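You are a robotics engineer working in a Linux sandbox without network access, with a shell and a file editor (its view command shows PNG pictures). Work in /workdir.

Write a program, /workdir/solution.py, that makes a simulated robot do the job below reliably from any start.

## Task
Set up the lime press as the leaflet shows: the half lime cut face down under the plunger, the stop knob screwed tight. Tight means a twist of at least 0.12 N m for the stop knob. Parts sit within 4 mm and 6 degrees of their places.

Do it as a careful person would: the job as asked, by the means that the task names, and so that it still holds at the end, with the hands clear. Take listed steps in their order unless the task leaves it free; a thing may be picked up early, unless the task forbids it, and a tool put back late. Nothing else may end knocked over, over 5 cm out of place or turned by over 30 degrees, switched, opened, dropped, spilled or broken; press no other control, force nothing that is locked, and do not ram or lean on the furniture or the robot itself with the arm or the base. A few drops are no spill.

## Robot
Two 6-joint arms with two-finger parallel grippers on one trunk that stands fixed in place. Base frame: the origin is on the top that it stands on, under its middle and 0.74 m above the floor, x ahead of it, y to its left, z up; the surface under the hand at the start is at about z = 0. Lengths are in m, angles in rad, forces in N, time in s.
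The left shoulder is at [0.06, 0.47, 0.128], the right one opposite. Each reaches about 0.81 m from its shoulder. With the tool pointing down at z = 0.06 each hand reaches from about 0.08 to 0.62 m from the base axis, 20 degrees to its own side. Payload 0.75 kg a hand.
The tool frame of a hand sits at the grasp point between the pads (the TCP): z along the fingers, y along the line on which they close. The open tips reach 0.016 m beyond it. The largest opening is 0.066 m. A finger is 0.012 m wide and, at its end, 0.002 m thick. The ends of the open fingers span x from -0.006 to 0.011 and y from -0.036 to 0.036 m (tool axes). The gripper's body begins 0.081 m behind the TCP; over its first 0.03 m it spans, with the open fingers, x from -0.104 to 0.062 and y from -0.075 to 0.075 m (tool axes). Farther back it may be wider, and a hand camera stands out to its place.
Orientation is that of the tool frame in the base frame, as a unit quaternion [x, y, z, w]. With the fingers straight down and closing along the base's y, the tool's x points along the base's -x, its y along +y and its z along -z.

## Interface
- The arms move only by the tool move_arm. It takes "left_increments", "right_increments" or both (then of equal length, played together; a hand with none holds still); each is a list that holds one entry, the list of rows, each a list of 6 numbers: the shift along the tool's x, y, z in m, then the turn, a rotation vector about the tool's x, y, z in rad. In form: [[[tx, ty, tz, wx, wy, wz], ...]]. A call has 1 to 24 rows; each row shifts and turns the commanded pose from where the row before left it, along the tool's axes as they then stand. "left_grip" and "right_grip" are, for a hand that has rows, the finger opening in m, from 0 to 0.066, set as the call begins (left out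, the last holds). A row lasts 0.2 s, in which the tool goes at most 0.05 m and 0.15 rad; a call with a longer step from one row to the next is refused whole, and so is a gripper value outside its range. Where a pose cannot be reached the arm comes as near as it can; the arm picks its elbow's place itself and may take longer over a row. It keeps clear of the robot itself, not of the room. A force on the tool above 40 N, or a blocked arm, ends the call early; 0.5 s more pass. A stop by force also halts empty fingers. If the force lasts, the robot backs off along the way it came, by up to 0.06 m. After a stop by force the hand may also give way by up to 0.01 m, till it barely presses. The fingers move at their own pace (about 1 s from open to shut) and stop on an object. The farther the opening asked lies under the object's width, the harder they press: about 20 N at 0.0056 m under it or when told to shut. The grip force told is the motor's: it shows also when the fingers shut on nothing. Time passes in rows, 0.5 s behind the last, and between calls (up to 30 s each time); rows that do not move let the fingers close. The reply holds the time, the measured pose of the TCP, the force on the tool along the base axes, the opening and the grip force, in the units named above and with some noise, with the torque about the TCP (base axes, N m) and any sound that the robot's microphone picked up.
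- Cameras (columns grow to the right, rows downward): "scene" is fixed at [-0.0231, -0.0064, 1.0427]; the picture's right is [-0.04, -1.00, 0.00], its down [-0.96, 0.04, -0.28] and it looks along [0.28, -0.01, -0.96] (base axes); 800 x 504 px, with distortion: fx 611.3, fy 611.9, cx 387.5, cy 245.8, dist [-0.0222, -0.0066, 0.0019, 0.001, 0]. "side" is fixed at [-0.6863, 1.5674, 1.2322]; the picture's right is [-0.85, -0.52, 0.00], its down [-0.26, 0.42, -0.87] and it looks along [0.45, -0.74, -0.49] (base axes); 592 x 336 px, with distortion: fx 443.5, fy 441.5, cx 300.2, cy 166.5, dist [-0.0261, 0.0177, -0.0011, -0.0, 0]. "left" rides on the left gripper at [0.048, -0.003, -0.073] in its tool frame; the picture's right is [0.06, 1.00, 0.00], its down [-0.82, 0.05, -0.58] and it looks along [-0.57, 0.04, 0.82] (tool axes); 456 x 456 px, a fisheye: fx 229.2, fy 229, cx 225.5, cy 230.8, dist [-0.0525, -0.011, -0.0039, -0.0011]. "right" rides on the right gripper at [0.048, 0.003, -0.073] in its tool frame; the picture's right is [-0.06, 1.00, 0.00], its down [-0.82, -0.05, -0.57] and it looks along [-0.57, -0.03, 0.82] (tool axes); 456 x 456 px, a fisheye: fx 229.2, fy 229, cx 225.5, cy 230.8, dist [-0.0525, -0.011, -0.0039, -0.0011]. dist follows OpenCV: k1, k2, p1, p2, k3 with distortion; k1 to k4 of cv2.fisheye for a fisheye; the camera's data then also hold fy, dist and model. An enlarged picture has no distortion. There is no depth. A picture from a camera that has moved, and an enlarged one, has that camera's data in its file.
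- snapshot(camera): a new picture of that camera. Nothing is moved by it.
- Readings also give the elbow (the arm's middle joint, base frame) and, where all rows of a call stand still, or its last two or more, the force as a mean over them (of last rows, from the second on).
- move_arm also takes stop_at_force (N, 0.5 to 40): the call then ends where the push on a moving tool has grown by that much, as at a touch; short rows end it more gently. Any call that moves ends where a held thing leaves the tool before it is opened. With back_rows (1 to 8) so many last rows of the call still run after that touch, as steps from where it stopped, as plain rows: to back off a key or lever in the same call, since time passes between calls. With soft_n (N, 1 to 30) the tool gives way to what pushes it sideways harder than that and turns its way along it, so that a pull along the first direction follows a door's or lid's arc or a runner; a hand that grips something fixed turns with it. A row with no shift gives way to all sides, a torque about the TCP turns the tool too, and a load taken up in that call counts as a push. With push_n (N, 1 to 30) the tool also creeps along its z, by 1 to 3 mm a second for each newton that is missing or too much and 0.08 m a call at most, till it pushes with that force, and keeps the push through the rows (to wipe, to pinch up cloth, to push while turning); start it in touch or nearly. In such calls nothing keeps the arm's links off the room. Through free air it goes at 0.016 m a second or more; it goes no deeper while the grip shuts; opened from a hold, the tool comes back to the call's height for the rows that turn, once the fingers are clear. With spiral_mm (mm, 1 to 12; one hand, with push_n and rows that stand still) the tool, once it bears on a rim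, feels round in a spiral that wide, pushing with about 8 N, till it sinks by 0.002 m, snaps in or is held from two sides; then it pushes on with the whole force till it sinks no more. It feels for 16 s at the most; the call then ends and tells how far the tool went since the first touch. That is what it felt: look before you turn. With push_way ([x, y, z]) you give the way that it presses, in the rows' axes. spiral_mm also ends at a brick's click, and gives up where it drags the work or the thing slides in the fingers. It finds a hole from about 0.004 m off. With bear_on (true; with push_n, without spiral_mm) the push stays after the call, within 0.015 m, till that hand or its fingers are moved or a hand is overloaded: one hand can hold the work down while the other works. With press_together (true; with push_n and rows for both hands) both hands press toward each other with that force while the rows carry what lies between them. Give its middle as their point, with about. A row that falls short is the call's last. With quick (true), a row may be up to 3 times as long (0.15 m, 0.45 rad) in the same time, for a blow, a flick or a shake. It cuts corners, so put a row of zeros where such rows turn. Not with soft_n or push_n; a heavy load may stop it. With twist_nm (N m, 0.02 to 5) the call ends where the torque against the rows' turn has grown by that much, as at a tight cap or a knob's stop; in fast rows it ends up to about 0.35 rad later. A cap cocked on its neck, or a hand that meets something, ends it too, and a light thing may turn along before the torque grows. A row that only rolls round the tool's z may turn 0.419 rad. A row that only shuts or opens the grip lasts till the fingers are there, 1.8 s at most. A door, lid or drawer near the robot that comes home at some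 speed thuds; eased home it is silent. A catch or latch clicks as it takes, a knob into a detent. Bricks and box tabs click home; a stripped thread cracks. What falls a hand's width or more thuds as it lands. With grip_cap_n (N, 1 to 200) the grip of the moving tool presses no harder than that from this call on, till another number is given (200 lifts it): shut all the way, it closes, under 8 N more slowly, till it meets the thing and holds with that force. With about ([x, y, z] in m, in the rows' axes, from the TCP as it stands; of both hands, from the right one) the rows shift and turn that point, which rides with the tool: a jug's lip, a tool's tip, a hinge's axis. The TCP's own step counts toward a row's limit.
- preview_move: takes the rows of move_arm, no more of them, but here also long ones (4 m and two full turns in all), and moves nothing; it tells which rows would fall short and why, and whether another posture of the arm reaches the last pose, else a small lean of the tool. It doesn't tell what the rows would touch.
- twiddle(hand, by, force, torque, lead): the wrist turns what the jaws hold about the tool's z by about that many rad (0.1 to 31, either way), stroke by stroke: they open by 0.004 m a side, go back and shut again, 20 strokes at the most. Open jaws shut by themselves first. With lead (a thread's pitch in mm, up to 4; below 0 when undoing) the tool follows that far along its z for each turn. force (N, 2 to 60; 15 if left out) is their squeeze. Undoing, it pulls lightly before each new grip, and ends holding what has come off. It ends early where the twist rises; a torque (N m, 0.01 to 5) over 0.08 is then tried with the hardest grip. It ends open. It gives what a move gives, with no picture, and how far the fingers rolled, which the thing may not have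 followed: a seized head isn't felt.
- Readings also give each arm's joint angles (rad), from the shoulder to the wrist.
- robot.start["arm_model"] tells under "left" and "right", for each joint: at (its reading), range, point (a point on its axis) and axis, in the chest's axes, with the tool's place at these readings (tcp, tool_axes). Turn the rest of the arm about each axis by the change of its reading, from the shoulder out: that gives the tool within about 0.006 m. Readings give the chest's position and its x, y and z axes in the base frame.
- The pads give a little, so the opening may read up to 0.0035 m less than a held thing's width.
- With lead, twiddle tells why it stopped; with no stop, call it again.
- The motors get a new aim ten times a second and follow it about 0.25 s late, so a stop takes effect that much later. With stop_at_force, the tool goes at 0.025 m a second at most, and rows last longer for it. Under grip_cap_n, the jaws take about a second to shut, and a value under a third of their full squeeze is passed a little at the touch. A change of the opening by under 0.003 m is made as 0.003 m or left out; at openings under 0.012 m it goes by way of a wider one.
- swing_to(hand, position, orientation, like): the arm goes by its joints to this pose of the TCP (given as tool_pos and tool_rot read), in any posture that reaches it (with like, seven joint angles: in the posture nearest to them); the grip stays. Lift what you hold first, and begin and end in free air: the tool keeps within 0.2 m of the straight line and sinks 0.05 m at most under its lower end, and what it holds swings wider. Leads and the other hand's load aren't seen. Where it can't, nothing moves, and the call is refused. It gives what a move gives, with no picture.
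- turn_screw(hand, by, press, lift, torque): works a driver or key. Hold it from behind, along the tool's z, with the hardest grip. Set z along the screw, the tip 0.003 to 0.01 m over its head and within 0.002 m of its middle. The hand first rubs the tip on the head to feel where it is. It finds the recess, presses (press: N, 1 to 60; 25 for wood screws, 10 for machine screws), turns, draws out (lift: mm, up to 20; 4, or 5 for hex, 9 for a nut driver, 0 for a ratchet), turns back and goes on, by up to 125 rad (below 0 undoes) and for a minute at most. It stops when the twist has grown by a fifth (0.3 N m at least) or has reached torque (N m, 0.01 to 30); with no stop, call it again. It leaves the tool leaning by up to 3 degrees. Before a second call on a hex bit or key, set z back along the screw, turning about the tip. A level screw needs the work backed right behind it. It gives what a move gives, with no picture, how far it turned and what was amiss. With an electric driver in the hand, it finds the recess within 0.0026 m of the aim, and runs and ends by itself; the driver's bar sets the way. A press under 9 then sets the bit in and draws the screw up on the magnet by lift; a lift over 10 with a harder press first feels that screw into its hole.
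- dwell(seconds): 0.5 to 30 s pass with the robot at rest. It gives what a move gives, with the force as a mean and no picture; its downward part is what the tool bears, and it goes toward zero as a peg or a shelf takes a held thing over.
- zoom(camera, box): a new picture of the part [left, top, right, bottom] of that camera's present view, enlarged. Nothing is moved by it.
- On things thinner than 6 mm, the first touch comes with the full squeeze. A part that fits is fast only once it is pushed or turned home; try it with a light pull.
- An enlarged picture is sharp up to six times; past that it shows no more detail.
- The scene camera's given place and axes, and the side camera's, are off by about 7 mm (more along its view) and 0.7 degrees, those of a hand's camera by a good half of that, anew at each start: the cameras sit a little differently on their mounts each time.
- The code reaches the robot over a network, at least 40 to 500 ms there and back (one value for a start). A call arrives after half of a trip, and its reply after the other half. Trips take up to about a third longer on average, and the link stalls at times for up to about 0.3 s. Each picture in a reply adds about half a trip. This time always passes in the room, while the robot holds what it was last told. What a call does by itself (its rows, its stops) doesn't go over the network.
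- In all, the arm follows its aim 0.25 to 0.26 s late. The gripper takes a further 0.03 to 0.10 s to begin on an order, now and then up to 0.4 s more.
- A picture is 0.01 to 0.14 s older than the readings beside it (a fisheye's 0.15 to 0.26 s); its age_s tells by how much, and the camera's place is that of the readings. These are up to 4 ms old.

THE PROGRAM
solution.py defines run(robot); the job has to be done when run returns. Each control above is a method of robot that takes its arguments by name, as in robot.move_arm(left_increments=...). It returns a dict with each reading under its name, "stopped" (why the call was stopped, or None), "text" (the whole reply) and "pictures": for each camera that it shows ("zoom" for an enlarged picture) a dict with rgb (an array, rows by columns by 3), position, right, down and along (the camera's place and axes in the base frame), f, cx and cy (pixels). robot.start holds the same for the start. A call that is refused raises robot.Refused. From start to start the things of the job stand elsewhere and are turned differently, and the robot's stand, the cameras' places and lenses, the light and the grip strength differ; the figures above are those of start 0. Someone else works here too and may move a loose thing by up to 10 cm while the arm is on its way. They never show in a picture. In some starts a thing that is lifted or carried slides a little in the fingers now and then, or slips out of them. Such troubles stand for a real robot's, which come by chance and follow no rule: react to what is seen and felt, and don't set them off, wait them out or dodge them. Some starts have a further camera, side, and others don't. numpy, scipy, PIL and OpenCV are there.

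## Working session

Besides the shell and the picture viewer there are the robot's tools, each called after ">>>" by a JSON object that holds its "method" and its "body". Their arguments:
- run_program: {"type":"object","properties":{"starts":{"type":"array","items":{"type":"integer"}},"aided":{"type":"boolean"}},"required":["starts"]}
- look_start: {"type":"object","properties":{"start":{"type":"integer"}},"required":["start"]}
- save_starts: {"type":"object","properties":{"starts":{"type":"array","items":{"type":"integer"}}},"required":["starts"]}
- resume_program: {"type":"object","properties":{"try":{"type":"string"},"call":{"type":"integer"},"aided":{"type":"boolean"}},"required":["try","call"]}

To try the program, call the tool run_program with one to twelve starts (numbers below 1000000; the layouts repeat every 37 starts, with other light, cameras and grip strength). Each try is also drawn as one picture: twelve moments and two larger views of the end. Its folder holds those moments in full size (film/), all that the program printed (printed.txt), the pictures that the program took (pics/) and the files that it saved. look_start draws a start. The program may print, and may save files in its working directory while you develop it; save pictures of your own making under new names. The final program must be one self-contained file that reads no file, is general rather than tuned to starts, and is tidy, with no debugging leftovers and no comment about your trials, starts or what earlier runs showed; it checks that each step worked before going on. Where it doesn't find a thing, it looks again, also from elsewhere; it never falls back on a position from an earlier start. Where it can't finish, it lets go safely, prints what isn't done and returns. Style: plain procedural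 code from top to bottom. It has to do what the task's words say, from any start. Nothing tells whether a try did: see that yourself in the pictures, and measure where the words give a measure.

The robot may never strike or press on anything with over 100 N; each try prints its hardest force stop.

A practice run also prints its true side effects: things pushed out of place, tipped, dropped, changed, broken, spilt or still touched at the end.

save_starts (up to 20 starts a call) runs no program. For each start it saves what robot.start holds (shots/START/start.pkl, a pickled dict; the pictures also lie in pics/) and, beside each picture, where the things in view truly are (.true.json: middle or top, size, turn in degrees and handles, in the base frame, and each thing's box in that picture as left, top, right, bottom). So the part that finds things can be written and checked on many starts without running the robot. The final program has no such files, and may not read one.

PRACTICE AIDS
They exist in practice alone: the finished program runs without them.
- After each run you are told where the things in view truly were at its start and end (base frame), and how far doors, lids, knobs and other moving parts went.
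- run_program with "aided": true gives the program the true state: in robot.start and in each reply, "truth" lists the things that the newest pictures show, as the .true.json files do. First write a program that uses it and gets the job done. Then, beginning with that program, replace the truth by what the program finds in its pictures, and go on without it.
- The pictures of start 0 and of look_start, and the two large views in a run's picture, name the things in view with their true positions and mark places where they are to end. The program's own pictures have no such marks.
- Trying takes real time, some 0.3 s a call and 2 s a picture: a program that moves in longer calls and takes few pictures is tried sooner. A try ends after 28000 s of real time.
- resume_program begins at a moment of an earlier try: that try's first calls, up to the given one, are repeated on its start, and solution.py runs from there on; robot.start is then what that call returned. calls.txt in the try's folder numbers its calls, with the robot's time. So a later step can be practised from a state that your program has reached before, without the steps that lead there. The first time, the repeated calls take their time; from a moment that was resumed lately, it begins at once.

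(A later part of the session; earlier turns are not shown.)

```bash
cd /workdir/dev && cat p04*.py p05*.py p06*.py p07*.py
```

```text
# ---------------------------------------------------------------- the parts (mm, from the middle of the underside)

POST_X = 65.2 * MM
POST = [(0, 16.5), (8.8, 16.5), (8.8, 22.6), (5, 22.6)]
SLEEVE = [(5.9, 0), (12, 0), (12, 29.4), (5.9, 29.4), (5.9, 0)]
DOME = [(22.3 * np.cos(a), 2.5 + 22.8 * np.sin(a)) for a in np.arange(0, 90, 10) * DEG]
HOLES = np.array([rot_z(a)[:, 0] * 6.53 * ring + 14.4 * UP
                  for ring in range(4) for a in np.arange(0, 360, 60 / max(ring, 0.1)) * DEG]) * MM
PITH = np.array([(rot_z(a)[:, 0] * 18.6 * MM, rot_z(a)[:, 1]) for a in np.arange(0, 360, 5) * DEG]).transpose(1, 0, 2)
SHAPES = {
    "base": {"pieces": [
        slab(87.5, 57.5, 0.4, 16.5, 3.2),
        turned([(0, 15.5), (32.2, 15.5), (32.2, 16.5), (32.2, 23.7), (28.2, 23.7), (26.2, 21.6), (26.2, 16.5),
                (0, 16.5)], soft=(1,)),
        turned(POST + [(5, 176), (2.5, 180), (0, 180)], soft=(3, 4), x=-65.2),
        turned(POST + [(5, 170), (3.8, 172), (2.95, 172), (2.95, 181.4), (2, 183), (0, 183)], soft=(3, 4, 6, 7),
               x=65.2)]},
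    "glass": {"clear": True, "faint": 0.006,
              "pieces": [turned([(0, 0), (25.3, 0), (26, 60), (23, 60), (22.1, 6.3), (0, 6.3)])]},
    "collar": {"pieces": [turned([(12, 0), (19.6, 0), (22.7, 3.8), (22.7, 7), (29, 7), (29, 22), (25.4, 22),
                                  (24.5, 21), (24.5, 12), (12, 3), (12, 0)], soft=(2, 3))]},
    "strainer": {"pieces": [turned([(0, 0), (20.5, 0), (24.3, 3.8), (24.3, 7.2), (29, 7.2), (29, 18), (25.9, 18),
                                    (25.9, 13.2), (0, 13.2)], soft=(2, 3))], "holes": HOLES},
    "lime": {"pieces": [turned([(0, 0), (22.3, 0)] + DOME + [(0, 25.3)], soft=range(2, 13))], "marks": [PITH]},
    "bar": {"pieces": [
        slab(56.7, 10.7, 16.2, 29.3, 2), turned(SLEEVE, x=65), turned(SLEEVE, x=-65),
        turned([(0, 0), (22, 0), (22, 8.1), (19.1, 12.2), (10, 18), (10, 41), (19.8, 46), (19.8, 57), (17.5, 60),
                (0, 64)], soft=range(2, 10))]},
    "knob": {"pieces": [turned([(0, 0), (9, 0), (9, 14), (12.9, 14), (13.87, 15), (13.87, 25), (11.2, 27.5), (0, 27.9)],
                               soft=range(3, 8))]},
    "board": {"pieces": [slab(130, 110, 0, 10, 1)]},
}
POST_TIPS = [{"pieces": [turned([(5, 10)] + top, soft=range(7))], "faint": 0.01} for top in (
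    [(5, 20), (3.8, 22), (2.95, 22), (2.95, 31.4), (2, 33), (0, 33)], [(5, 26), (2.5, 30), (0, 30)])]

FINGER_EDGES = np.array([[(4.5, -0.6, 16), (-4.6, 0.5, 16)], [(-2.5, 0.1, 14.2), (-23.9, 6, -45)],
                         [(8.5, 2.5, 14.8), (14.6, 14.9, -15)]]) * MM
FINGER_HULL = np.array([(7, -0.8, 16.5), (-6, 0.5, 16.5), (-2, 0, 16), (8.5, 2, 16.5), (-28, 7, -56), (30, 5, -56),
                        (22, 27, -44), (38, 10, -55), (38, 60, -55), (-28, 45, -70)]) * MM


def at_fingers(points, width):
    """Points of one finger, given from its pad, for both fingers at this opening (tool frame)."""
    return [(points + [0, width / 2, 0]) * [1, side, 1] for side in (1, -1)]


# ---------------------------------------------------------------- what is known: one Kalman filter
# It holds each arm's joint offsets, the slack that these leave at the hand, the scene camera and the things.

BLOCKS = ["left", "left slack", "right", "right slack", "scene"] + list(SHAPES)
SLACK = doubt_of(1.2 * MM, 0.3 * DEG)
ON_TABLE = doubt_of((8 * MM, 8 * MM, 0.1 * MM), (0.03 * DEG, 0.03 * DEG, 4 * DEG))
belief = {}
spread = np.zeros((6 * len(BLOCKS), 6 * len(BLOCKS)))
arms = {}
now = {}


def block(name):
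    return slice(6 * BLOCKS.index(name), 6 * BLOCKS.index(name) + 6)


def believe(name, value, doubt):
    """Starts anew with one block."""
    belief[name] = value
    spread[block(name), :] = spread[:, block(name)] = 0
    spread[block(name), block(name)] = doubt


def loosen(name, doubt):
    spread[block(name), block(name)] += doubt


def tie(name, links):
    """Lets a block share the doubt of links @ state."""
    mix = np.eye(len(spread))
    mix[block(name)] += links
    spread[:] = mix @ spread @ mix.T


def forget_slack(hand, distance):
    """The slack changes as the arm moves on."""
    kept, name = np.exp(-distance / 0.25), hand + " slack"
    belief[name] *= kept
    spread[block(name), :] *= kept
    spread[:, block(name)] *= kept
    loosen(name, (1 - kept**2) * SLACK)


def learn(links, step, before, after):
    """Takes in that links @ state is off by step, and is now known with the doubt after instead of before."""
    gain = spread @ links.T @ np.linalg.inv(before)
    spread[:] += gain @ (after - before) @ gain.T
    for name, value in belief.items():
        change = gain[block(name)] @ step
        belief[name] = nudged(value, change) if value.ndim == 2 else value + change


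def joints(hand):
    """The joint readings, made finer with the reading of the tool's place."""
    q = np.array(now["reading"][hand + "_joint angles"])[[0, 1, 3, 4, 5, 6]] * READ_SIGNS[hand]
    miss = now["reading"][hand + "_tool_pos"] - tool_at(hand, q)[:3, 3]
    return q + np.linalg.pinv(jacobian(hand, q)[:3]) @ miss


def true_tool(hand, q=None):
    return nudged(tool_at(hand, (joints(hand) if q is None else q) + belief[hand]), belief[hand + " slack"])


def joints_for(hand, tool):
    """The joint readings at which the tool truly has this pose."""
    return joints_at(hand, nudged(tool, -belief[hand + " slack"])) - belief[hand]


def opening(hand):
    return now["reading"][hand + "_gripper_width"]


def true_camera(camera):
    return belief["scene"] if camera == "scene" else true_tool(camera) @ arms[camera]["mount"]


def links_of(camera, name):
    """How the state moves a thing as this camera sees it."""
    pivot = belief["scene"] if camera == "scene" else true_tool(camera)
    lever = -np.eye(6)
    lever[:3, 3:] = np.cross(pivot[:3, 3] - belief[name][:3, 3], np.eye(3))
    links = np.zeros((6, len(spread)))
    links[:, block(name)] = np.eye(6)
    if camera == "scene":
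        links[:, block("scene")] = lever
    else:
        links[:, block(camera)] = lever @ jacobian(camera, joints(camera) + belief[camera])
        links[:, block(camera + " slack")] = lever
    return links


def begin(robot):
    """Sets up the filter, and finds where each hand's camera sits from the fingers in its first picture."""
    now.clear()
    belief.clear()
    now.update(robot=robot, reading=robot.start, room=[], placed=[])
    believe("scene", camera_pose(robot.start["pictures"]["scene"]), doubt_of((5 * MM, 5 * MM, 9 * MM), 0.6 * DEG))
    offsets = np.diag([0.8, 1.2, 1.8, 4.5, 1.8, 4.0]) * DEG
    offsets[0, 3] = -0.39 * offsets[3, 3]
    for hand in SHOULDER:
        believe(hand, np.zeros(6), offsets @ offsets.T)
        believe(hand + " slack", np.zeros(6), SLACK)
        picture = robot.start["pictures"].get(hand) or robot.snapshot(camera=hand)["pictures"][hand]
        mount = inverse(true_tool(hand)) @ camera_pose(picture)
        edges = np.concatenate(at_fingers(FINGER_EDGES, opening(hand)))
        fingers = {"marks": [along_line(a, b, 1.5 * MM) for a, b in edges], "faint": 0.05}
        seen = fit([view_of(picture, mount)], fingers, np.eye(4), doubt_of(5 * MM, 0.3 * DEG), 30)[0]
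        arms[hand] = {"mount": inverse(seen) @ mount, "command": joints(hand), "trim": np.zeros(6), "adrift": False,
                      "held": None}


# ---------------------------------------------------------------- moving

def friction_band(hand, q):
    """How far each joint's command has to lead before it turns backward, and forward."""
    reach = np.linalg.norm((links_at(hand, q)[1] - SHOULDER[hand])[:2])
    return -np.array([3.5, 2 + 52 * reach, 14, 2, 4, 2.5]) / 1000, np.array([3.5, 0, 0, 2, 4, 2.5]) / 1000


def steps_between(hand, a, b, pace):
    """Joint angles from a (left out) to b, at most pace apart at the tool."""
    way = gap(tool_at(hand, b), tool_at(hand, a))
    count = int(max(np.linalg.norm(way[:3]), 0.3 * np.linalg.norm(b - a), 0.3 * np.linalg.norm(way[3:])) / pace) + 1
    return list(np.linspace(a, b, count + 1)[1:])


def send(hand, commands, **options):
    """Plays joint commands as rows. Gives whether they ran to the end."""
    arm = arms[hand]
    poses = [tool_at(hand, arm["command"])]
    for a, b in zip([arm["command"]] + commands, commands):
        poses += [tool_at(hand, q) for q in steps_between(hand, a, b, 42 * MM)]
    steps = [inverse(a) @ b for a, b in zip(poses, poses[1:])]
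    rows = [np.r_[step[:3, 3], vector_of(step[:3, :3])].tolist() for step in steps] + [[0.0] * 6]
    arm["command"] = (commands or [arm["command"]])[-1]
    for first in range(0, len(rows), 24):
        now["reading"] = now["robot"].move_arm(**{hand + "_increments": [rows[first:first + 24]]}, **options)
        astray = gap(tool_at(hand, arm["command"]), tool_at(hand, joints(hand)))
        lost = first + 24 >= len(rows) and (np.linalg.norm(astray[:3]) > 0.045 or np.linalg.norm(astray[3:]) > 0.12)
        if now["reading"]["stopped"] or "out of reach" in now["reading"]["text"] or lost:
            arm.update(command=joints(hand), trim=np.zeros(6), adrift=True)
            return False
    return True


def follow(hand, path, touching=False, **options):
    """Moves through joint readings, leading each joint by its friction, and learns from where it comes to rest."""
    arm, start = arms[hand], joints(hand)
    lead, commands = arm["command"] - start, []
    for before, q in zip([start] + path, path):
        back, forth = friction_band(hand, q) + arm["trim"]
        lead = np.clip(lead + 12 * (q - before), back, forth)
        commands.append(q + lead)
    through = send(hand, commands, **options)
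    end = joints(hand)
    forget_slack(hand, 0.3 * np.linalg.norm(end - start))
    if through and not touching:
        lag, last_way = arm["command"] - end, path[-1] - ([start] + path)[-2]
        sliding = (np.abs(end - start) > 0.004) & (np.abs(last_way) > 0.002) & ((end - start) * last_way > 0)
        change = np.where(sliding, 0.55 * (lag - np.where(last_way > 0, forth, back)), lag - np.clip(lag, back, forth))
        arm["trim"] = np.clip(arm["trim"] + change, -0.02, 0.02)
    return through


def in_reach(hand, tool):
    return joint_room(joints_for(hand, tool)).min() > -0.05


def straight(hand, start, goal, pace):
    """Joint readings along the straight way between two tool poses, as far as the arm reaches."""
    way, path = gap(goal, start), []
    count = int(max(np.linalg.norm(way[:3]), 0.3 * np.linalg.norm(way[3:])) / pace) + 1
    for pose in (nudged(start, way * (i + 1) / count) for i in range(count)):
        if not in_reach(hand, pose):
            break
        path.append(joints_for(hand, pose))
    return path or [joints_for(hand, start)]


def glide(hand, goal, pace=8 * MM, **options):
    return follow(hand, straight(hand, true_tool(hand), goal, pace), **options)


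def is_near(hand, goal, within):
    """Whether the tool is at a pose. Its height counts less."""
    miss = gap(goal, true_tool(hand))
    return np.linalg.norm(miss[:3] * [1, 1, 0.6]) < within and np.linalg.norm(miss[3:]) < 14 * within


def settle(hand, goal, within, tries=3):
    """Brings the tool to rest at a pose. It always comes from above, so that the joints slide rather than jerk."""
    for _ in range(tries if in_reach(hand, goal) else 0):
        if is_near(hand, goal, within):
            break
        path = straight(hand, true_tool(hand), shifted(goal, 11 * MM * UP), 5 * MM)
        if not follow(hand, path + path[-1:] + straight(hand, true_tool(hand, path[-1]), goal, 3 * MM)):
            return False
    return is_near(hand, goal, 3 * within)


def set_fingers(hand, width, force=200):
    """Opens or shuts the fingers, and waits till they rest."""
    for _ in range(4):
        before = opening(hand)
        send(hand, [arms[hand]["command"]] * 3, grip_cap_n=force, **{hand + "_grip": float(np.clip(width, 0, 0.066))})
        if abs(opening(hand) - before) < 0.4 * MM or abs(opening(hand) - width) < 1 * MM:
            break


# ---------------------------------------------------------------- keeping clear

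# Upright solids in mm: x of the middle, half lengths in x and y, a radius round these, and the height.
BODIES = {
    "base": [(0, 87.5, 57.5, 0, 16.5), (0, 0, 0, 32.2, 23.7), (-65.2, 0, 0, 5, 180), (65.2, 0, 0, 5, 183)],
    "board": [(0, 130, 110, 0, 10)],
    "glass": [(0, 0, 0, 26, 60)],
    "collar": [(0, 0, 0, 29, 22)],
    "strainer": [(0, 0, 0, 29, 18)],
    "lime": [(0, 0, 0, 22.5, 25.5)],
    "bar": [(0, 65, 0, 12, 29.4), (0, 0, 0, 20, 64)],
    "knob": [(0, 0, 0, 14, 28)],
}
TABLE = (pose_of((0, 0, -0.1)), (0, 2000, 2000, 0, 100))
ROBOT = [(np.eye(4), body) for body in ((0, 0, 0, 62, 66), (0, 0, 0, 36, 120), (-15, 0, 0, 20, 1200))] + [
    (pose_of(at * [1, 1, 0]), body) for at in SHOULDER.values() for body in ((0, 18, 18, 98, 94), (0, 0, 0, 75, 180))]


def tapered(near, far, spacing=9):
    """Points on the faces of a box between two rectangles, each given as z, x from, x to, y from, y to in mm."""
    ends = np.array([near, far], float)
    sizes = np.abs([ends[:, 2] - ends[:, 1], ends[:, 4] - ends[:, 3], ends[::-1, 0] - ends[:, 0]]).max(axis=1)
    grid = np.stack(np.meshgrid(*[np.linspace(0, 1, int(size / spacing) + 2) for size in sizes]), -1).reshape(-1, 3)
    u, v, w = grid[((grid == 0) | (grid == 1)).any(axis=1)].T
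    z, x0, x1, y0, y1 = (ends[0] + w[:, None] * (ends[1] - ends[0])).T
    return np.c_[x0 + u * (x1 - x0), y0 + v * (y1 - y0), z] * MM


FINGER_SKIN = np.concatenate([tapered((16, -6, 9, 0, 2.5), (-4, -13, 14, 1, 9), 5),
                              tapered((-4, -13, 13, 1, 9), (-45, -27, 28, 4, 23)),
                              tapered((-45, -28, 29, 0, 23), (-81, -21, 21, 0, 23), 12)])
HAND_SKIN = np.concatenate([tapered((-79, -21, 21, -75, 75), (-106, -34, 34, -75, 75)),
                            tapered((-68, 42, 62, -10, 10), (-93, 20, 64, -10, 10)),
                            tapered((-92, -108, -30, -23, 23), (-147, -108, -30, -23, 23), 12),
                            tapered((-100, -35, 35, -35, 35), (-135, -35, 35, -35, 35), 12),
                            tapered((-135, -45, 45, -45, 45), (-235, -45, 45, -45, 45), 14)])


def solids(leaving_out=(), also=()):
    """The known things and the room, as rows for distances()."""
    held = [arm["held"][0] for arm in arms.values() if arm["held"]]
    things = [(belief[name], body) for name in BODIES for body in BODIES[name]
              if name in belief and name not in leaving_out and name not in held]
    things += [TABLE] + ROBOT + now["room"] + list(also)
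    frames = [inverse(pose @ pose_of(np.array([body[0], 0, body[4] / 2]) * MM))[:3] for pose, body in things]
    return np.array(frames, np.float32), (np.array([body[1:] for _, body in things]) * MM).astype(np.float32)


def distances(things, points):
    """From each solid to each point."""
    frames, sizes = things
    x, y, z = np.abs(frames[:, :, :3] @ points.T.astype(np.float32) + frames[:, :, 3:]).transpose(1, 0, 2)
    x, y, z = x - sizes[:, :1], y - sizes[:, 1:2], z - sizes[:, 3:] / 2
    out = np.sqrt(np.maximum(x, 0)**2 + np.maximum(y, 0)**2) + np.minimum(np.maximum(x, y), 0) - sizes[:, 2:3]
    return np.sqrt(np.maximum(out, 0)**2 + np.maximum(z, 0)**2) + np.minimum(np.maximum(out, z), 0)


def skin_of(name):
    """Points round the solids of a thing, in its own frame."""
    ways = np.array([(np.cos(a), np.sin(a)) for a in np.arange(0.5, 16) * np.pi / 8])
    return np.array([(x + half_x * reach * np.sign(u) + radius * u, half_y * np.sign(v) + radius * v, z)
                     for x, half_x, half_y, radius, top in BODIES[name] for u, v in ways
                     for z in np.linspace(0, top, 3) for reach in ((0.4, 0.7, 1) if half_x else (1,))]) * MM


def hand_skin(width, held=None):
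    return np.concatenate([HAND_SKIN] + at_fingers(FINGER_SKIN, width)
                          + ([carry(held[1], skin_of(held[0]))] if held else []))


def clearances(hand, q, skin, things):
    """The room between the arm and each solid, beyond an allowance that grows away from the fingertips."""
    elbow, wrist, _, _ = links_at(hand, q + belief[hand])
    points = np.concatenate([carry(true_tool(hand, q), skin), np.linspace(wrist, elbow, 10)])
    allowance = np.r_[0.04 * np.linalg.norm(skin - 15 * MM * UP, axis=1), np.full(10, 50 * MM)]
    return (distances(things, points) - allowance).min(axis=1)


def awkwardness(hand, tools, skin, things):
    """About 1 for each solid or joint limit that leaves no room at one of these poses; far more for a collision."""
    postures = [joints_for(hand, tool) for tool in tools]
    limits = np.min([joint_room(q) for q in postures], axis=0)
    if limits.min() < 0:
        return 1e6
    room = np.min([clearances(hand, q, skin, things) for q in postures], axis=0)
    return np.exp(-limits / 0.08).sum() + np.exp(-room / (4 * MM)).sum() + 0.3 * np.exp(-room / (15 * MM)).sum()
```

```bash
cd /workdir/dev && cat p08*.py p09*.py p10*.py
```

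```text
# ---------------------------------------------------------------- looking

LEAST_SHARE = {"base": 0.6, "board": 0.7, "glass": 0.45, "collar": 0.5, "strainer": 0.5, "lime": 0.5, "bar": 0.5,
               "knob": 0.5}


def take(camera, box=None):
    """A new picture, or an enlarged part of one, as a view."""
    if box is None:
        picture = now["robot"].snapshot(camera=camera)["pictures"][camera]
    else:
        picture = now["robot"].zoom(camera=camera, box=box)["pictures"]["zoom"]
    view = dict(view_of(picture, true_camera(camera)), camera=camera)
    for finger in at_fingers(FINGER_HULL, opening(camera)) if camera in arms else ():
        cover(view, carry(true_tool(camera), finger))
    return view


def close_up(view, point, radius):
    """An enlarged picture of so much round a point of this view."""
    rows, cols = view["open"].shape
    half = np.clip(radius * view["f"] / np.linalg.norm(point - view["pose"][:3, 3]), rows / 12, rows / 4.6)
    half = np.array([half * cols / rows, half])
    middle = np.clip(project(view, point), half + 1, [cols, rows] - half - 2)
    return take(view["camera"], [int(v) for v in np.r_[middle - half, middle + half]])


def aim(view, name):
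    """Brings a view up to what is now believed, ready for fitting this thing."""
    for hand, arm in arms.items():
        if arm["held"]:
            belief[arm["held"][0]] = true_tool(hand) @ arm["held"][1]
    view["pose"] = true_camera(view["camera"])
    view["blockers"] = [({"pieces": SHAPES["base"]["pieces"][1:]} if other == "base" else SHAPES[other], belief[other])
                        for other in SHAPES if other in belief and other not in (name, "board")
                        and np.linalg.norm(gap(belief[other], belief[name])[:3]) < 0.28]


def look(view, name, tries=0):
    """Fits a thing where it should be in the view and, if it is there, learns from it."""
    aim(view, name)
    links = links_of(view["camera"], name)
    before = links @ spread @ links.T
    trust = np.linalg.inv(before)
    pose, share, information = fit([view], SHAPES[name], belief[name], before, tries)
    step = gap(pose, belief[name])
    if share < LEAST_SHARE[name] or step @ trust @ step > 60:
        return False
    sight = np.r_[pose[:3, 3] - view["pose"][:3, 3], 0, 0, 0] * (0.003 if name in ("base", "board") else 0.012)
    error = doubt_of(0.3 * MM, 0.25 * DEG) + np.outer(sight, sight)
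    damping = np.linalg.inv(np.eye(6) + (information - trust) @ error)
    after = np.linalg.inv(trust + damping @ (information - trust))
    learn(links, after @ damping @ information @ step, before, (after + after.T) / 2)
    return True


def look_at_held(view, hand):
    """Measures how the held thing sits in the fingers. The lime's round outline says too little of its lean."""
    name, tool = arms[hand]["held"][0], true_tool(hand)
    aim(view, name)
    axes, best = np.kron(np.eye(2), tool[:3, :3]), LEAST_SHARE[name]
    axes[:3, 3:] = np.cross(belief[name][:3, 3] - carry(tool, 10 * MM * UP), np.eye(3)) @ tool[:3, :3]
    for slip, swing, tries in ((2, 4, 0), (6, 12, 30), (6, 35, 90)):
        turn = np.full(3, 0.3) if name == "lime" else np.array([2, swing, 2])
        doubt = doubt_of(np.array([slip, 1, slip]) * MM, turn * DEG)
        pose, share, _ = fit([view], SHAPES[name], belief[name], axes @ doubt @ axes.T, tries)
        if share > best:
            arms[hand]["held"], best = (name, inverse(tool) @ pose), share + 0.05
        if best > LEAST_SHARE[name] + (0.1 if tries else 0.2):
            break
    return best > LEAST_SHARE[name]


def is_tumbled(name):
    return belief[name][2, 2] < 0.75


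def lowest_point(name, pose):
    downhill = -unit(UP - pose[:3, 2] * pose[2, 2])
    return min((carry(pose, piece["at"] + z * UP) + r * downhill
                for piece in SHAPES[name]["pieces"] for r, z in piece.get("corners", ())), key=lambda point: point[2])


def middle_of(name, pose):
    return carry(pose, max(body[4] for body in BODIES[name]) / 2 * MM * UP)


def resting(name, point, rot):
    """The pose of a part that is turned like this and lies on this point."""
    pose = pose_of(rot=rot)
    return shifted(pose, point - np.r_[middle_of(name, pose)[:2], lowest_point(name, pose)[2]])


def ground_under(point):
    """The point on the table, the board or the base's plate under this one."""
    tops = [BODIES[top][0][4] * MM for top in ("board", "base") if footprint(belief[top], BODIES[top][0], point[:2]) < 0]
    return np.r_[point[:2], max(tops, default=0)]


def rest_on_top(name):
    """Takes in that a loose part rests on the board or the table, and flat unless it leans on an edge or has tumbled.
    The lean of the lime follows from how far it overhangs."""
    pose, lowest, board = belief[name], lowest_point(name, belief[name]), (belief["board"], BODIES["board"][0])
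    edge = footprint(*board, pose[:2, 3])
    level, normal = 10 * MM * (edge < -5 * MM or edge < 5 * MM < lowest[2]), UP
    off = {top: footprint(belief[top], BODIES[top][0], carry(pose, skin_of(name))[:, :2]).min() > 3 * MM
           for top in ("board", "base")}
    if name == "lime" and -2 * MM < edge < 21 * MM:
        outward, lean = unit(footprint(*board, pose[:2, 3] + np.eye(2) * MM) - edge), np.arctan2(10 * MM, edge + 21 * MM)
        level, normal = 22.3 * MM * np.sin(lean), np.r_[outward * np.sin(lean), np.cos(lean)]
    links = np.zeros((3, len(spread)))
    if off["base"] and (level or off["board"]) and pose[2, 2] > (0.8 if name == "lime" else 0.95):
        links[:, block(name)] = np.eye(6)[2:5]
        miss = np.r_[level - pose[2, 3], np.cross(pose[:3, 2], normal)[:2]]
        error = np.array([0.2 * MM, 0.2 * DEG, 0.2 * DEG])
    else:
        links[0, block(name)] = np.r_[UP, np.cross(lowest - pose[:3, 3], UP)]
        floor = ground_under(lowest)[2] if is_tumbled(name) or level else 0
        links, miss, error = links[:1], np.array([floor - lowest[2]]), np.array([0.5 * MM])
    if abs(miss[0]) < (12 if off["base"] else 6) * MM:
        before = links @ spread @ links.T
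        after = np.linalg.inv(np.linalg.inv(before) + np.diag(error**-2))
        learn(links, after @ (miss / error**2), before, after)


def follow_base(view, play, tries=12):
    """Looks at the base, which may have been pushed by so much, and takes along what stands on it."""
    riders = {name: inverse(belief["base"]) @ belief[name] for name in now["placed"]}
    loosen("base", doubt_of((play, play, 0), (0, 0, 12 * play)))
    seen = look(view, "base", tries)
    for name, pose in riders.items():
        belief[name] = belief["base"] @ pose
    return seen


def suppose(camera, name, pose, doubt):
    """Starts anew with a thing whose place on the table is known only as this camera sees it."""
    believe(name, pose, doubt)
    links = links_of(camera, name)
    links[:, block(name)] = 0
    tie(name, -np.diag([1, 1, 0, 0, 0, 1]) @ links)


# ---------------------------------------------------------------- finding things by colour

CELL = 2 * MM
GRID = np.stack(np.meshgrid(np.arange(-0.04, 0.8, CELL), np.arange(-0.76, 0.44, CELL), indexing="ij"), axis=-1)
WORKPLACE = (np.linalg.norm(GRID - SHOULDER["right"][:2], axis=-1) < 0.72) & (GRID[..., 0] < 0.63)
LYING = doubt_of((6 * MM, 6 * MM, 5 * MM), (12 * DEG, 12 * DEG, 6 * DEG))
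ON_ITS_SIDE = doubt_of((6 * MM, 6 * MM, 3 * MM), (5 * DEG, 5 * DEG, 12 * DEG))


def from_above(view, height):
    """The view laid on the level at this height: green over red, green over blue and brightness, as logarithms
    from those of the wooden top, and where it shows anything."""
    pixels = project(view, np.dstack([GRID, np.full(GRID.shape[:2], height)]))
    shown = in_sight(view, pixels)
    flat = cv2.GaussianBlur(sampled(view["rgb"], pixels).astype(np.float32), (0, 0), 1)
    red, green, blue = np.log(flat + 8).transpose(2, 0, 1)
    tones = np.array([green - red, green - blue, green])
    wood = shown & (tones[0] < np.percentile(tones[0][shown], 20) + 0.05)
    return *(tones - np.median(tones[:, wood], axis=1)[:, None, None]), shown


def footprint(pose, body, points):
    """How far points on the table lie outside an upright solid."""
    x, half_x, half_y, radius, _ = np.array(body) * MM
    offset = np.abs((points - pose[:2, 3]) @ rot_z(heading(pose[:3, 0]))[:2, :2] - [x, 0]) - [half_x, half_y]
    return np.linalg.norm(np.maximum(offset, 0), axis=-1) + np.minimum(offset.max(axis=-1), 0) - radius


def colour_match(view, name):
    """Where the view, seen from above, has the colour of this thing and shows no other known one."""
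    level = {"board": 10, "base": 16, "glass": 35, "bar": 32}.get(name, 20) * MM
    green, yellow, bright, free = from_above(view, level)
    grey = (green > 0.08) & (green < 0.27) & (yellow < -0.1)
    board, tint = np.zeros_like(free), (0.19, -0.26, 0)
    if "board" in belief and name != "board":
        board = footprint(belief["board"], BODIES["board"][0], GRID) < 0
        if (board & free & grey).any():
            tint = [np.median(tone[board & free & grey]) for tone in (green, yellow, bright)]
    glassy = cv2.GaussianBlur(np.clip(green - yellow * tint[0] / tint[1], -0.03, 0.08), (0, 0), 1.5)
    glassy -= np.clip(cv2.blur(np.minimum(glassy, 0.03), (61, 61)), 0, None)
    _, labels, stats, _ = cv2.connectedComponentsWithStats((bright < min(tint[2], 0) - 0.45).astype(np.uint8))
    match = {
        "board": grey & (np.abs(bright) < 0.27),
        "base": (green > 0.25) & (yellow < 0.2),
        "lime": (green > 0.2) & (yellow > 0.25),
        "collar": (green < 0.15) & (yellow > 0.25),
        "bar": (green > 0.3) & (yellow < 0.2) | (green < -0.13),
        "knob": (labels > 0) & (stats[labels, cv2.CC_STAT_AREA] * CELL**2 < 0.002),
        "strainer": (yellow < -0.1) & ((bright > -0.6) & (green < np.where(board, tint[0] - 0.03, 0.24))
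                                       | (bright > np.where(board, tint[2] + 0.11, 0.2))),
        "glass": (bright > -0.4) & (glassy > 0.022) & (green < 0.36) & (yellow < 0.1),
    }[name] & free & WORKPLACE
    eye = view["pose"][:3, 3]
    grounds = ("board",) if name in ("bar", "glass", "strainer") else ("board", "base")
    others = [(belief[other], body) for other in BODIES if other in belief and other not in (name, *grounds)
              for body in BODIES[other]]
    for pose, body in others + now["room"] + ROBOT:
        for height in (pose[2, 3], pose[2, 3] + min(body[4] * MM, 0.2)):
            match &= footprint(pose, body, eye[:2] + (GRID - eye[:2]) * (eye[2] - height) / (eye[2] - level)) > 3 * MM
    return match.astype(np.float32)


def spots(match, body):
    """The few poses on the table at which the match best fills a solid's footprint but not its surroundings."""
    reach = int((np.hypot(body[1], body[2]) + body[3] + 25) * MM / CELL)
    near = np.stack(np.indices((2 * reach + 1,) * 2), axis=-1) * CELL - reach * CELL
    turns = np.arange(0, 180, 4) * DEG if body[1] else [0]
    scores = []
    for turn in turns:
        outside = footprint(pose_of(rot=rot_z(turn)), body, near)
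        core, ring = outside < 0, (outside > 10 * MM) & (outside < 24 * MM)
        scores.append(cv2.filter2D(match, -1, (core / core.sum() - 0.7 * ring / ring.sum()).astype(np.float32)))
    best, found = cv2.GaussianBlur(np.max(scores, axis=0), (0, 0), 2), []
    while len(found) < 3 and best.max() > 0.25:
        cell = np.unravel_index(np.argmax(best), best.shape)
        found.append(pose_of([*GRID[cell], 0], rot_z(turns[np.argmax([score[cell] for score in scores])])))
        best[np.linalg.norm(GRID - GRID[cell], axis=-1) < max(reach * CELL, 35 * MM)] = 0
    return found


def make_out(view, name, spot):
    """Looks for a part that lies on a spot in any way: upright, upside down or on its side."""
    believe(name, spot, LYING)
    aim(view, name)
    ways, choices = [(0, 0, LYING), (np.pi, 0, LYING)], []
    for tilt in {"lime": (), "knob": (69, 93)}.get(name, (90,)):
        ways += [(tilt * DEG, turn, ON_ITS_SIDE) for turn in np.arange(12) * np.pi / 6]
    for tilt, turn, doubt in ways:
        guess = resting(name, spot[:3, 3], rot_z(heading(spot[:3, 0]) + turn) @ rot_x(tilt))
        pose, share, _ = fit([view], SHAPES[name], guess, doubt, 12 if doubt is ON_ITS_SIDE else 24)
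        choices.append(((share - 0.4) * len(trace(view, SHAPES[name], pose)[0]), pose))
    suppose(view["camera"], name, max(choices, key=lambda choice: choice[0])[1], LYING)
    if look(view, name):
        return True
    del belief[name]
    return False


def pick_out(view, name, fallen):
    """Looks for a thing all over a view, by its colour and then by its edges."""
    view["pose"] = true_camera(view["camera"])
    for spot in spots(colour_match(view, name), BODIES[name][0]):
        loose = name not in ("board", "base")
        if loose and "board" in belief:
            spot[2, 3] = np.interp(footprint(belief["board"], BODIES["board"][0], spot[:2, 3]), (-0.01, 0.03), (0.01, 0))
        suppose(view["camera"], name, spot, LYING if loose else ON_TABLE)
        size = np.abs(skin_of(name)).max()
        near = view if name == "board" else close_up(view, spot[:3, 3] + 0.02 * UP, 0.8 * size + 0.03)
        if not (make_out(near, name, spot) if fallen else look(near, name, 30)):
            continue
        if loose and "board" in belief and "base" in belief:
            rest_on_top(name)
        if not loose or -12 * MM < lowest_point(name, belief[name])[2] < (30 if fallen else 22) * MM:
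            return True
    belief.pop(name, None)
    return False


def map_room(view):
    """Takes the wall where the wooden top ends on the right, and the leaflet, as solids to keep clear of."""
    green, yellow, bright, shown = from_above(view, 0)
    wood = (np.abs(green) < 0.035) & (np.abs(yellow) < 0.08) & (np.abs(bright) < 0.35) & shown
    wall = GRID[0, np.argmax(wood.sum(axis=0) > 60), 1]
    now["room"] = [(pose_of((0, wall - 0.5, 0)), (0, 2000, 500, 0, 1000))]
    paper = (bright > 0.2) & (yellow < -0.1) & shown & (GRID[..., 0] > 0.3) & (GRID[..., 1] > wall + 0.05)
    paper = cv2.morphologyEx(paper.astype(np.uint8), cv2.MORPH_CLOSE, np.ones((5, 5)))
    count, labels, stats, _ = cv2.connectedComponentsWithStats(cv2.morphologyEx(paper, cv2.MORPH_OPEN, np.ones((7, 7))))
    if count > 1 and stats[1:, cv2.CC_STAT_AREA].max() * CELL**2 > 0.01:
        sheet = GRID[labels == 1 + np.argmax(stats[1:, cv2.CC_STAT_AREA])]
        front = sheet[:, 0].min()
        right = sheet[sheet[:, 0] < front + 0.05, 1].min()
        now["room"].append((pose_of((front + 0.2, right + 0.21, 0)), (0, 200, 215, 0, 270)))


# ---------------------------------------------------------------- getting about

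LOOSE_THINGS = (np.eye(4), (0, 2000, 2000, 0, 65))
RISES = [rise * UP for rise in (0.02, 0.06, 0.11, 0.17)]
ASIDES = [rot_z(a) @ shift for a in np.arange(8) * np.pi / 4 for shift in ((0.06, 0, 0.005), (0.12, 0, 0.05))]


def anchor(hand):
    """Gives the arm its present pose outright, so that later rows start from a known command."""
    q = joints(hand) + np.mean(friction_band(hand, joints(hand)), axis=0)
    tool = tool_at(hand, q)
    try:
        now["reading"] = now["robot"].swing_to(
            hand=hand, position=tool[:3, 3].tolist(), orientation=Rotation.from_matrix(tool[:3, :3]).as_quat().tolist(),
            like=np.insert(q * READ_SIGNS[hand], 2, 0).tolist())
        arms[hand].update(command=q, trim=np.zeros(6), adrift=False)
    except now["robot"].Refused:
        pass


def toil(hand, path, skin, things, least, budget=np.inf):
    """How long and how narrow a path is. The last solid only counts as narrow; the others must leave the least room."""
    total = 0.0
    for q in path:
        room = clearances(hand, q, skin, things)
        total += 1 + 10 * np.exp(-max(room.min(), 0) / (8 * MM))
        if total > budget or np.any((room < least)[:-1]):
            return np.inf
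    return total


def ways_out(hand, tool, skin, things, wander):
    """Short ways from a pose, as joint readings with their toil: up, then aside, then so many in any direction."""
    first = joints_for(hand, tool)
    ways, dice = [(0.0, [first])], np.random.default_rng(0)

    def extend(cost, path, leg, margin):
        if joint_room(np.array(leg)).min() > min(0, joint_room(first).min() - 0.02):
            least = np.minimum(clearances(hand, path[-1], skin, things) - 1.5 * MM, margin)
            cost += 2 + toil(hand, leg, skin, things, least)
            ways.extend([(cost, path + leg + leg[-1:])] if cost < np.inf else [])

    for shifts, margin in ((RISES, 2 * MM), (ASIDES, 8 * MM)):
        for cost, path in list(ways):
            start = true_tool(hand, path[-1])
            for shift in shifts:
                extend(cost, path, straight(hand, start, shifted(start, shift), 12 * MM), margin)
    for _ in range(wander):
        cost, path = ways[dice.integers(len(ways))]
        extend(cost, path, steps_between(hand, path[-1], path[-1] + dice.normal(0, 0.2, 6), 12 * MM), 10 * MM)
    return ways


def route(hand, goal, wander):
    """Joint readings that lead to the goal: out of the present place, across, and in again. An empty hand keeps high."""
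    held = arms[hand]["held"]
    skin, things = hand_skin(opening(hand), held), solids(also=[TABLE if held else LOOSE_THINGS])
    outs, backs = (ways_out(hand, end, skin, things, wander) for end in (true_tool(hand), goal))
    pairs = [(out_cost + back_cost, 0.3 * np.linalg.norm(out[-1] - back[-1]) / (18 * MM), out, back)
             for out_cost, out in outs for back_cost, back in backs]
    pairs.sort(key=lambda pair: pair[0] + pair[1])
    lowest, best = np.inf, None
    for count, (cost, length, out, back) in enumerate(pairs[:200] + pairs[200::len(pairs) // 400 + 1]):
        if cost + length > lowest or best and count > 120:
            break
        across = steps_between(hand, out[-1], back[-1], 18 * MM)
        cost += toil(hand, across, skin, things, min(3 * len(across) - 3, 12) * MM, lowest - cost)
        if cost < lowest:
            lowest, best = cost, out[1:] + across + back[::-1][1:]
    return best


def travel(hand, goal):
    """Goes to a pose by a clear way, if there is one. Tells whether it got there."""
    if arms[hand]["adrift"] or np.abs(arms[hand]["trim"]).max() > 0.018:
        anchor(hand)
    path = route(hand, goal, 0) or route(hand, goal, 500)
    return path is not None and follow(hand, path)


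def park(hand):
    """Takes the hand to its own side, where it hides nothing."""
    side = np.sign(SHOULDER[hand][1])
    goal = pose_of((0.3, 0.43 * side, 0.38), pointing(-15 * DEG * side, 12 * DEG))
    if "base" in belief:
        travel(hand, goal) or travel(hand, goal)
    else:
        tool = true_tool(hand)
        glide(hand, shifted(tool, max(0.29 - tool[2, 3], 0.01) * UP), 20 * MM)
        glide(hand, goal, 25 * MM)
    anchor(hand)


def lookout(hand, point, distance, side):
    """A comfortable pose from which the hand's camera sees a point from this far, and from so far to one side."""
    skin, things = hand_skin(opening(hand), arms[hand]["held"]), solids()
    choices = []
    for turn in np.arange(-120, 121, 15) * DEG:
        for tilt in np.array([-15, 0, 15, 30]) * DEG:
            rot = pointing(heading(point - SHOULDER[hand]) + turn, tilt)
            sight = rot @ unit(np.array([-0.3, 0, 0.95]))
            tool = pose_of(point - distance * sight - rot @ arms[hand]["mount"][:3, 3], rot)
            cost = awkwardness(hand, [tool, shifted(tool, -0.02 * UP)], skin, things)
            choices.append((cost + 0.6 * abs(turn - side) + abs(tilt - 30 * DEG * abs(side)), tool))
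    return min(choices, key=lambda choice: choice[0])[1]


# ---------------------------------------------------------------- the survey

def find(names, attempts=5, fallen=False):
    """Finds things anew: with the scene camera, then with the right hand's from several sides."""
    missing = list(names)
    for attempt in range(attempts):
        if not missing:
            break
        if attempt and "board" in belief:
            middle = belief["board"][:3, 3] + [0, (0, 0.12, -0.12, 0)[attempt - 1], 0]
            travel("right", lookout("right", middle, 0.36, (0, 0.5, -0.5, 1)[attempt - 1]))
        view = take("right" if attempt else "scene")
        if not now["room"]:
            map_room(view)
        for name in missing:
            belief.pop(name, None)
        missing = [name for name in missing if not pick_out(view, name, fallen)]
    return not missing


def calibrate(hand):
    """Learns the arm's joint offsets from the base and the board, seen from three sides."""
    sure = 0
    for side in (0, 1, -1, 0.4, -0.4):
        travel(hand, lookout(hand, belief["base"][:3, 3] + 0.06 * UP, 0.26 if sure else 0.34, side))
        view = take(hand)
        for name in ("board", "base"):
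            doubt = spread.copy()
            if look(view, name, 20 if sure else 60):
                if not sure:
                    spread[:] = doubt
                    look(view, name)
                sure += name == "base"
        if sure == 3:
            break
    return sure > 1


def face_threaded_post(hand):
    """Turns the base's frame so that its x points at the post with the thread."""
    lead = 0.0
    for side in (None, 0.8, -0.8, 0):
        if side is not None:
            travel(hand, lookout(hand, belief["base"][:3, 3] + 0.14 * UP, 0.22, side))
        view = take(hand)
        look(view, "base")
        for end in (1, -1):
            top = belief["base"] @ pose_of((end * POST_X, 0, 0.15))
            near = close_up(view, carry(top, 0.02 * UP), 0.04)
            threaded, plain = (fit([near], tip, top, doubt_of(1.2 * MM, 0.5 * DEG), 12)[1] for tip in POST_TIPS)
            lead += end * (threaded - plain) * (min(threaded, plain) > 0)
        if abs(lead) > 0.35:
            break
    if lead < 0:
        belief["base"] = belief["base"] @ pose_of(rot=rot_z(np.pi))
```

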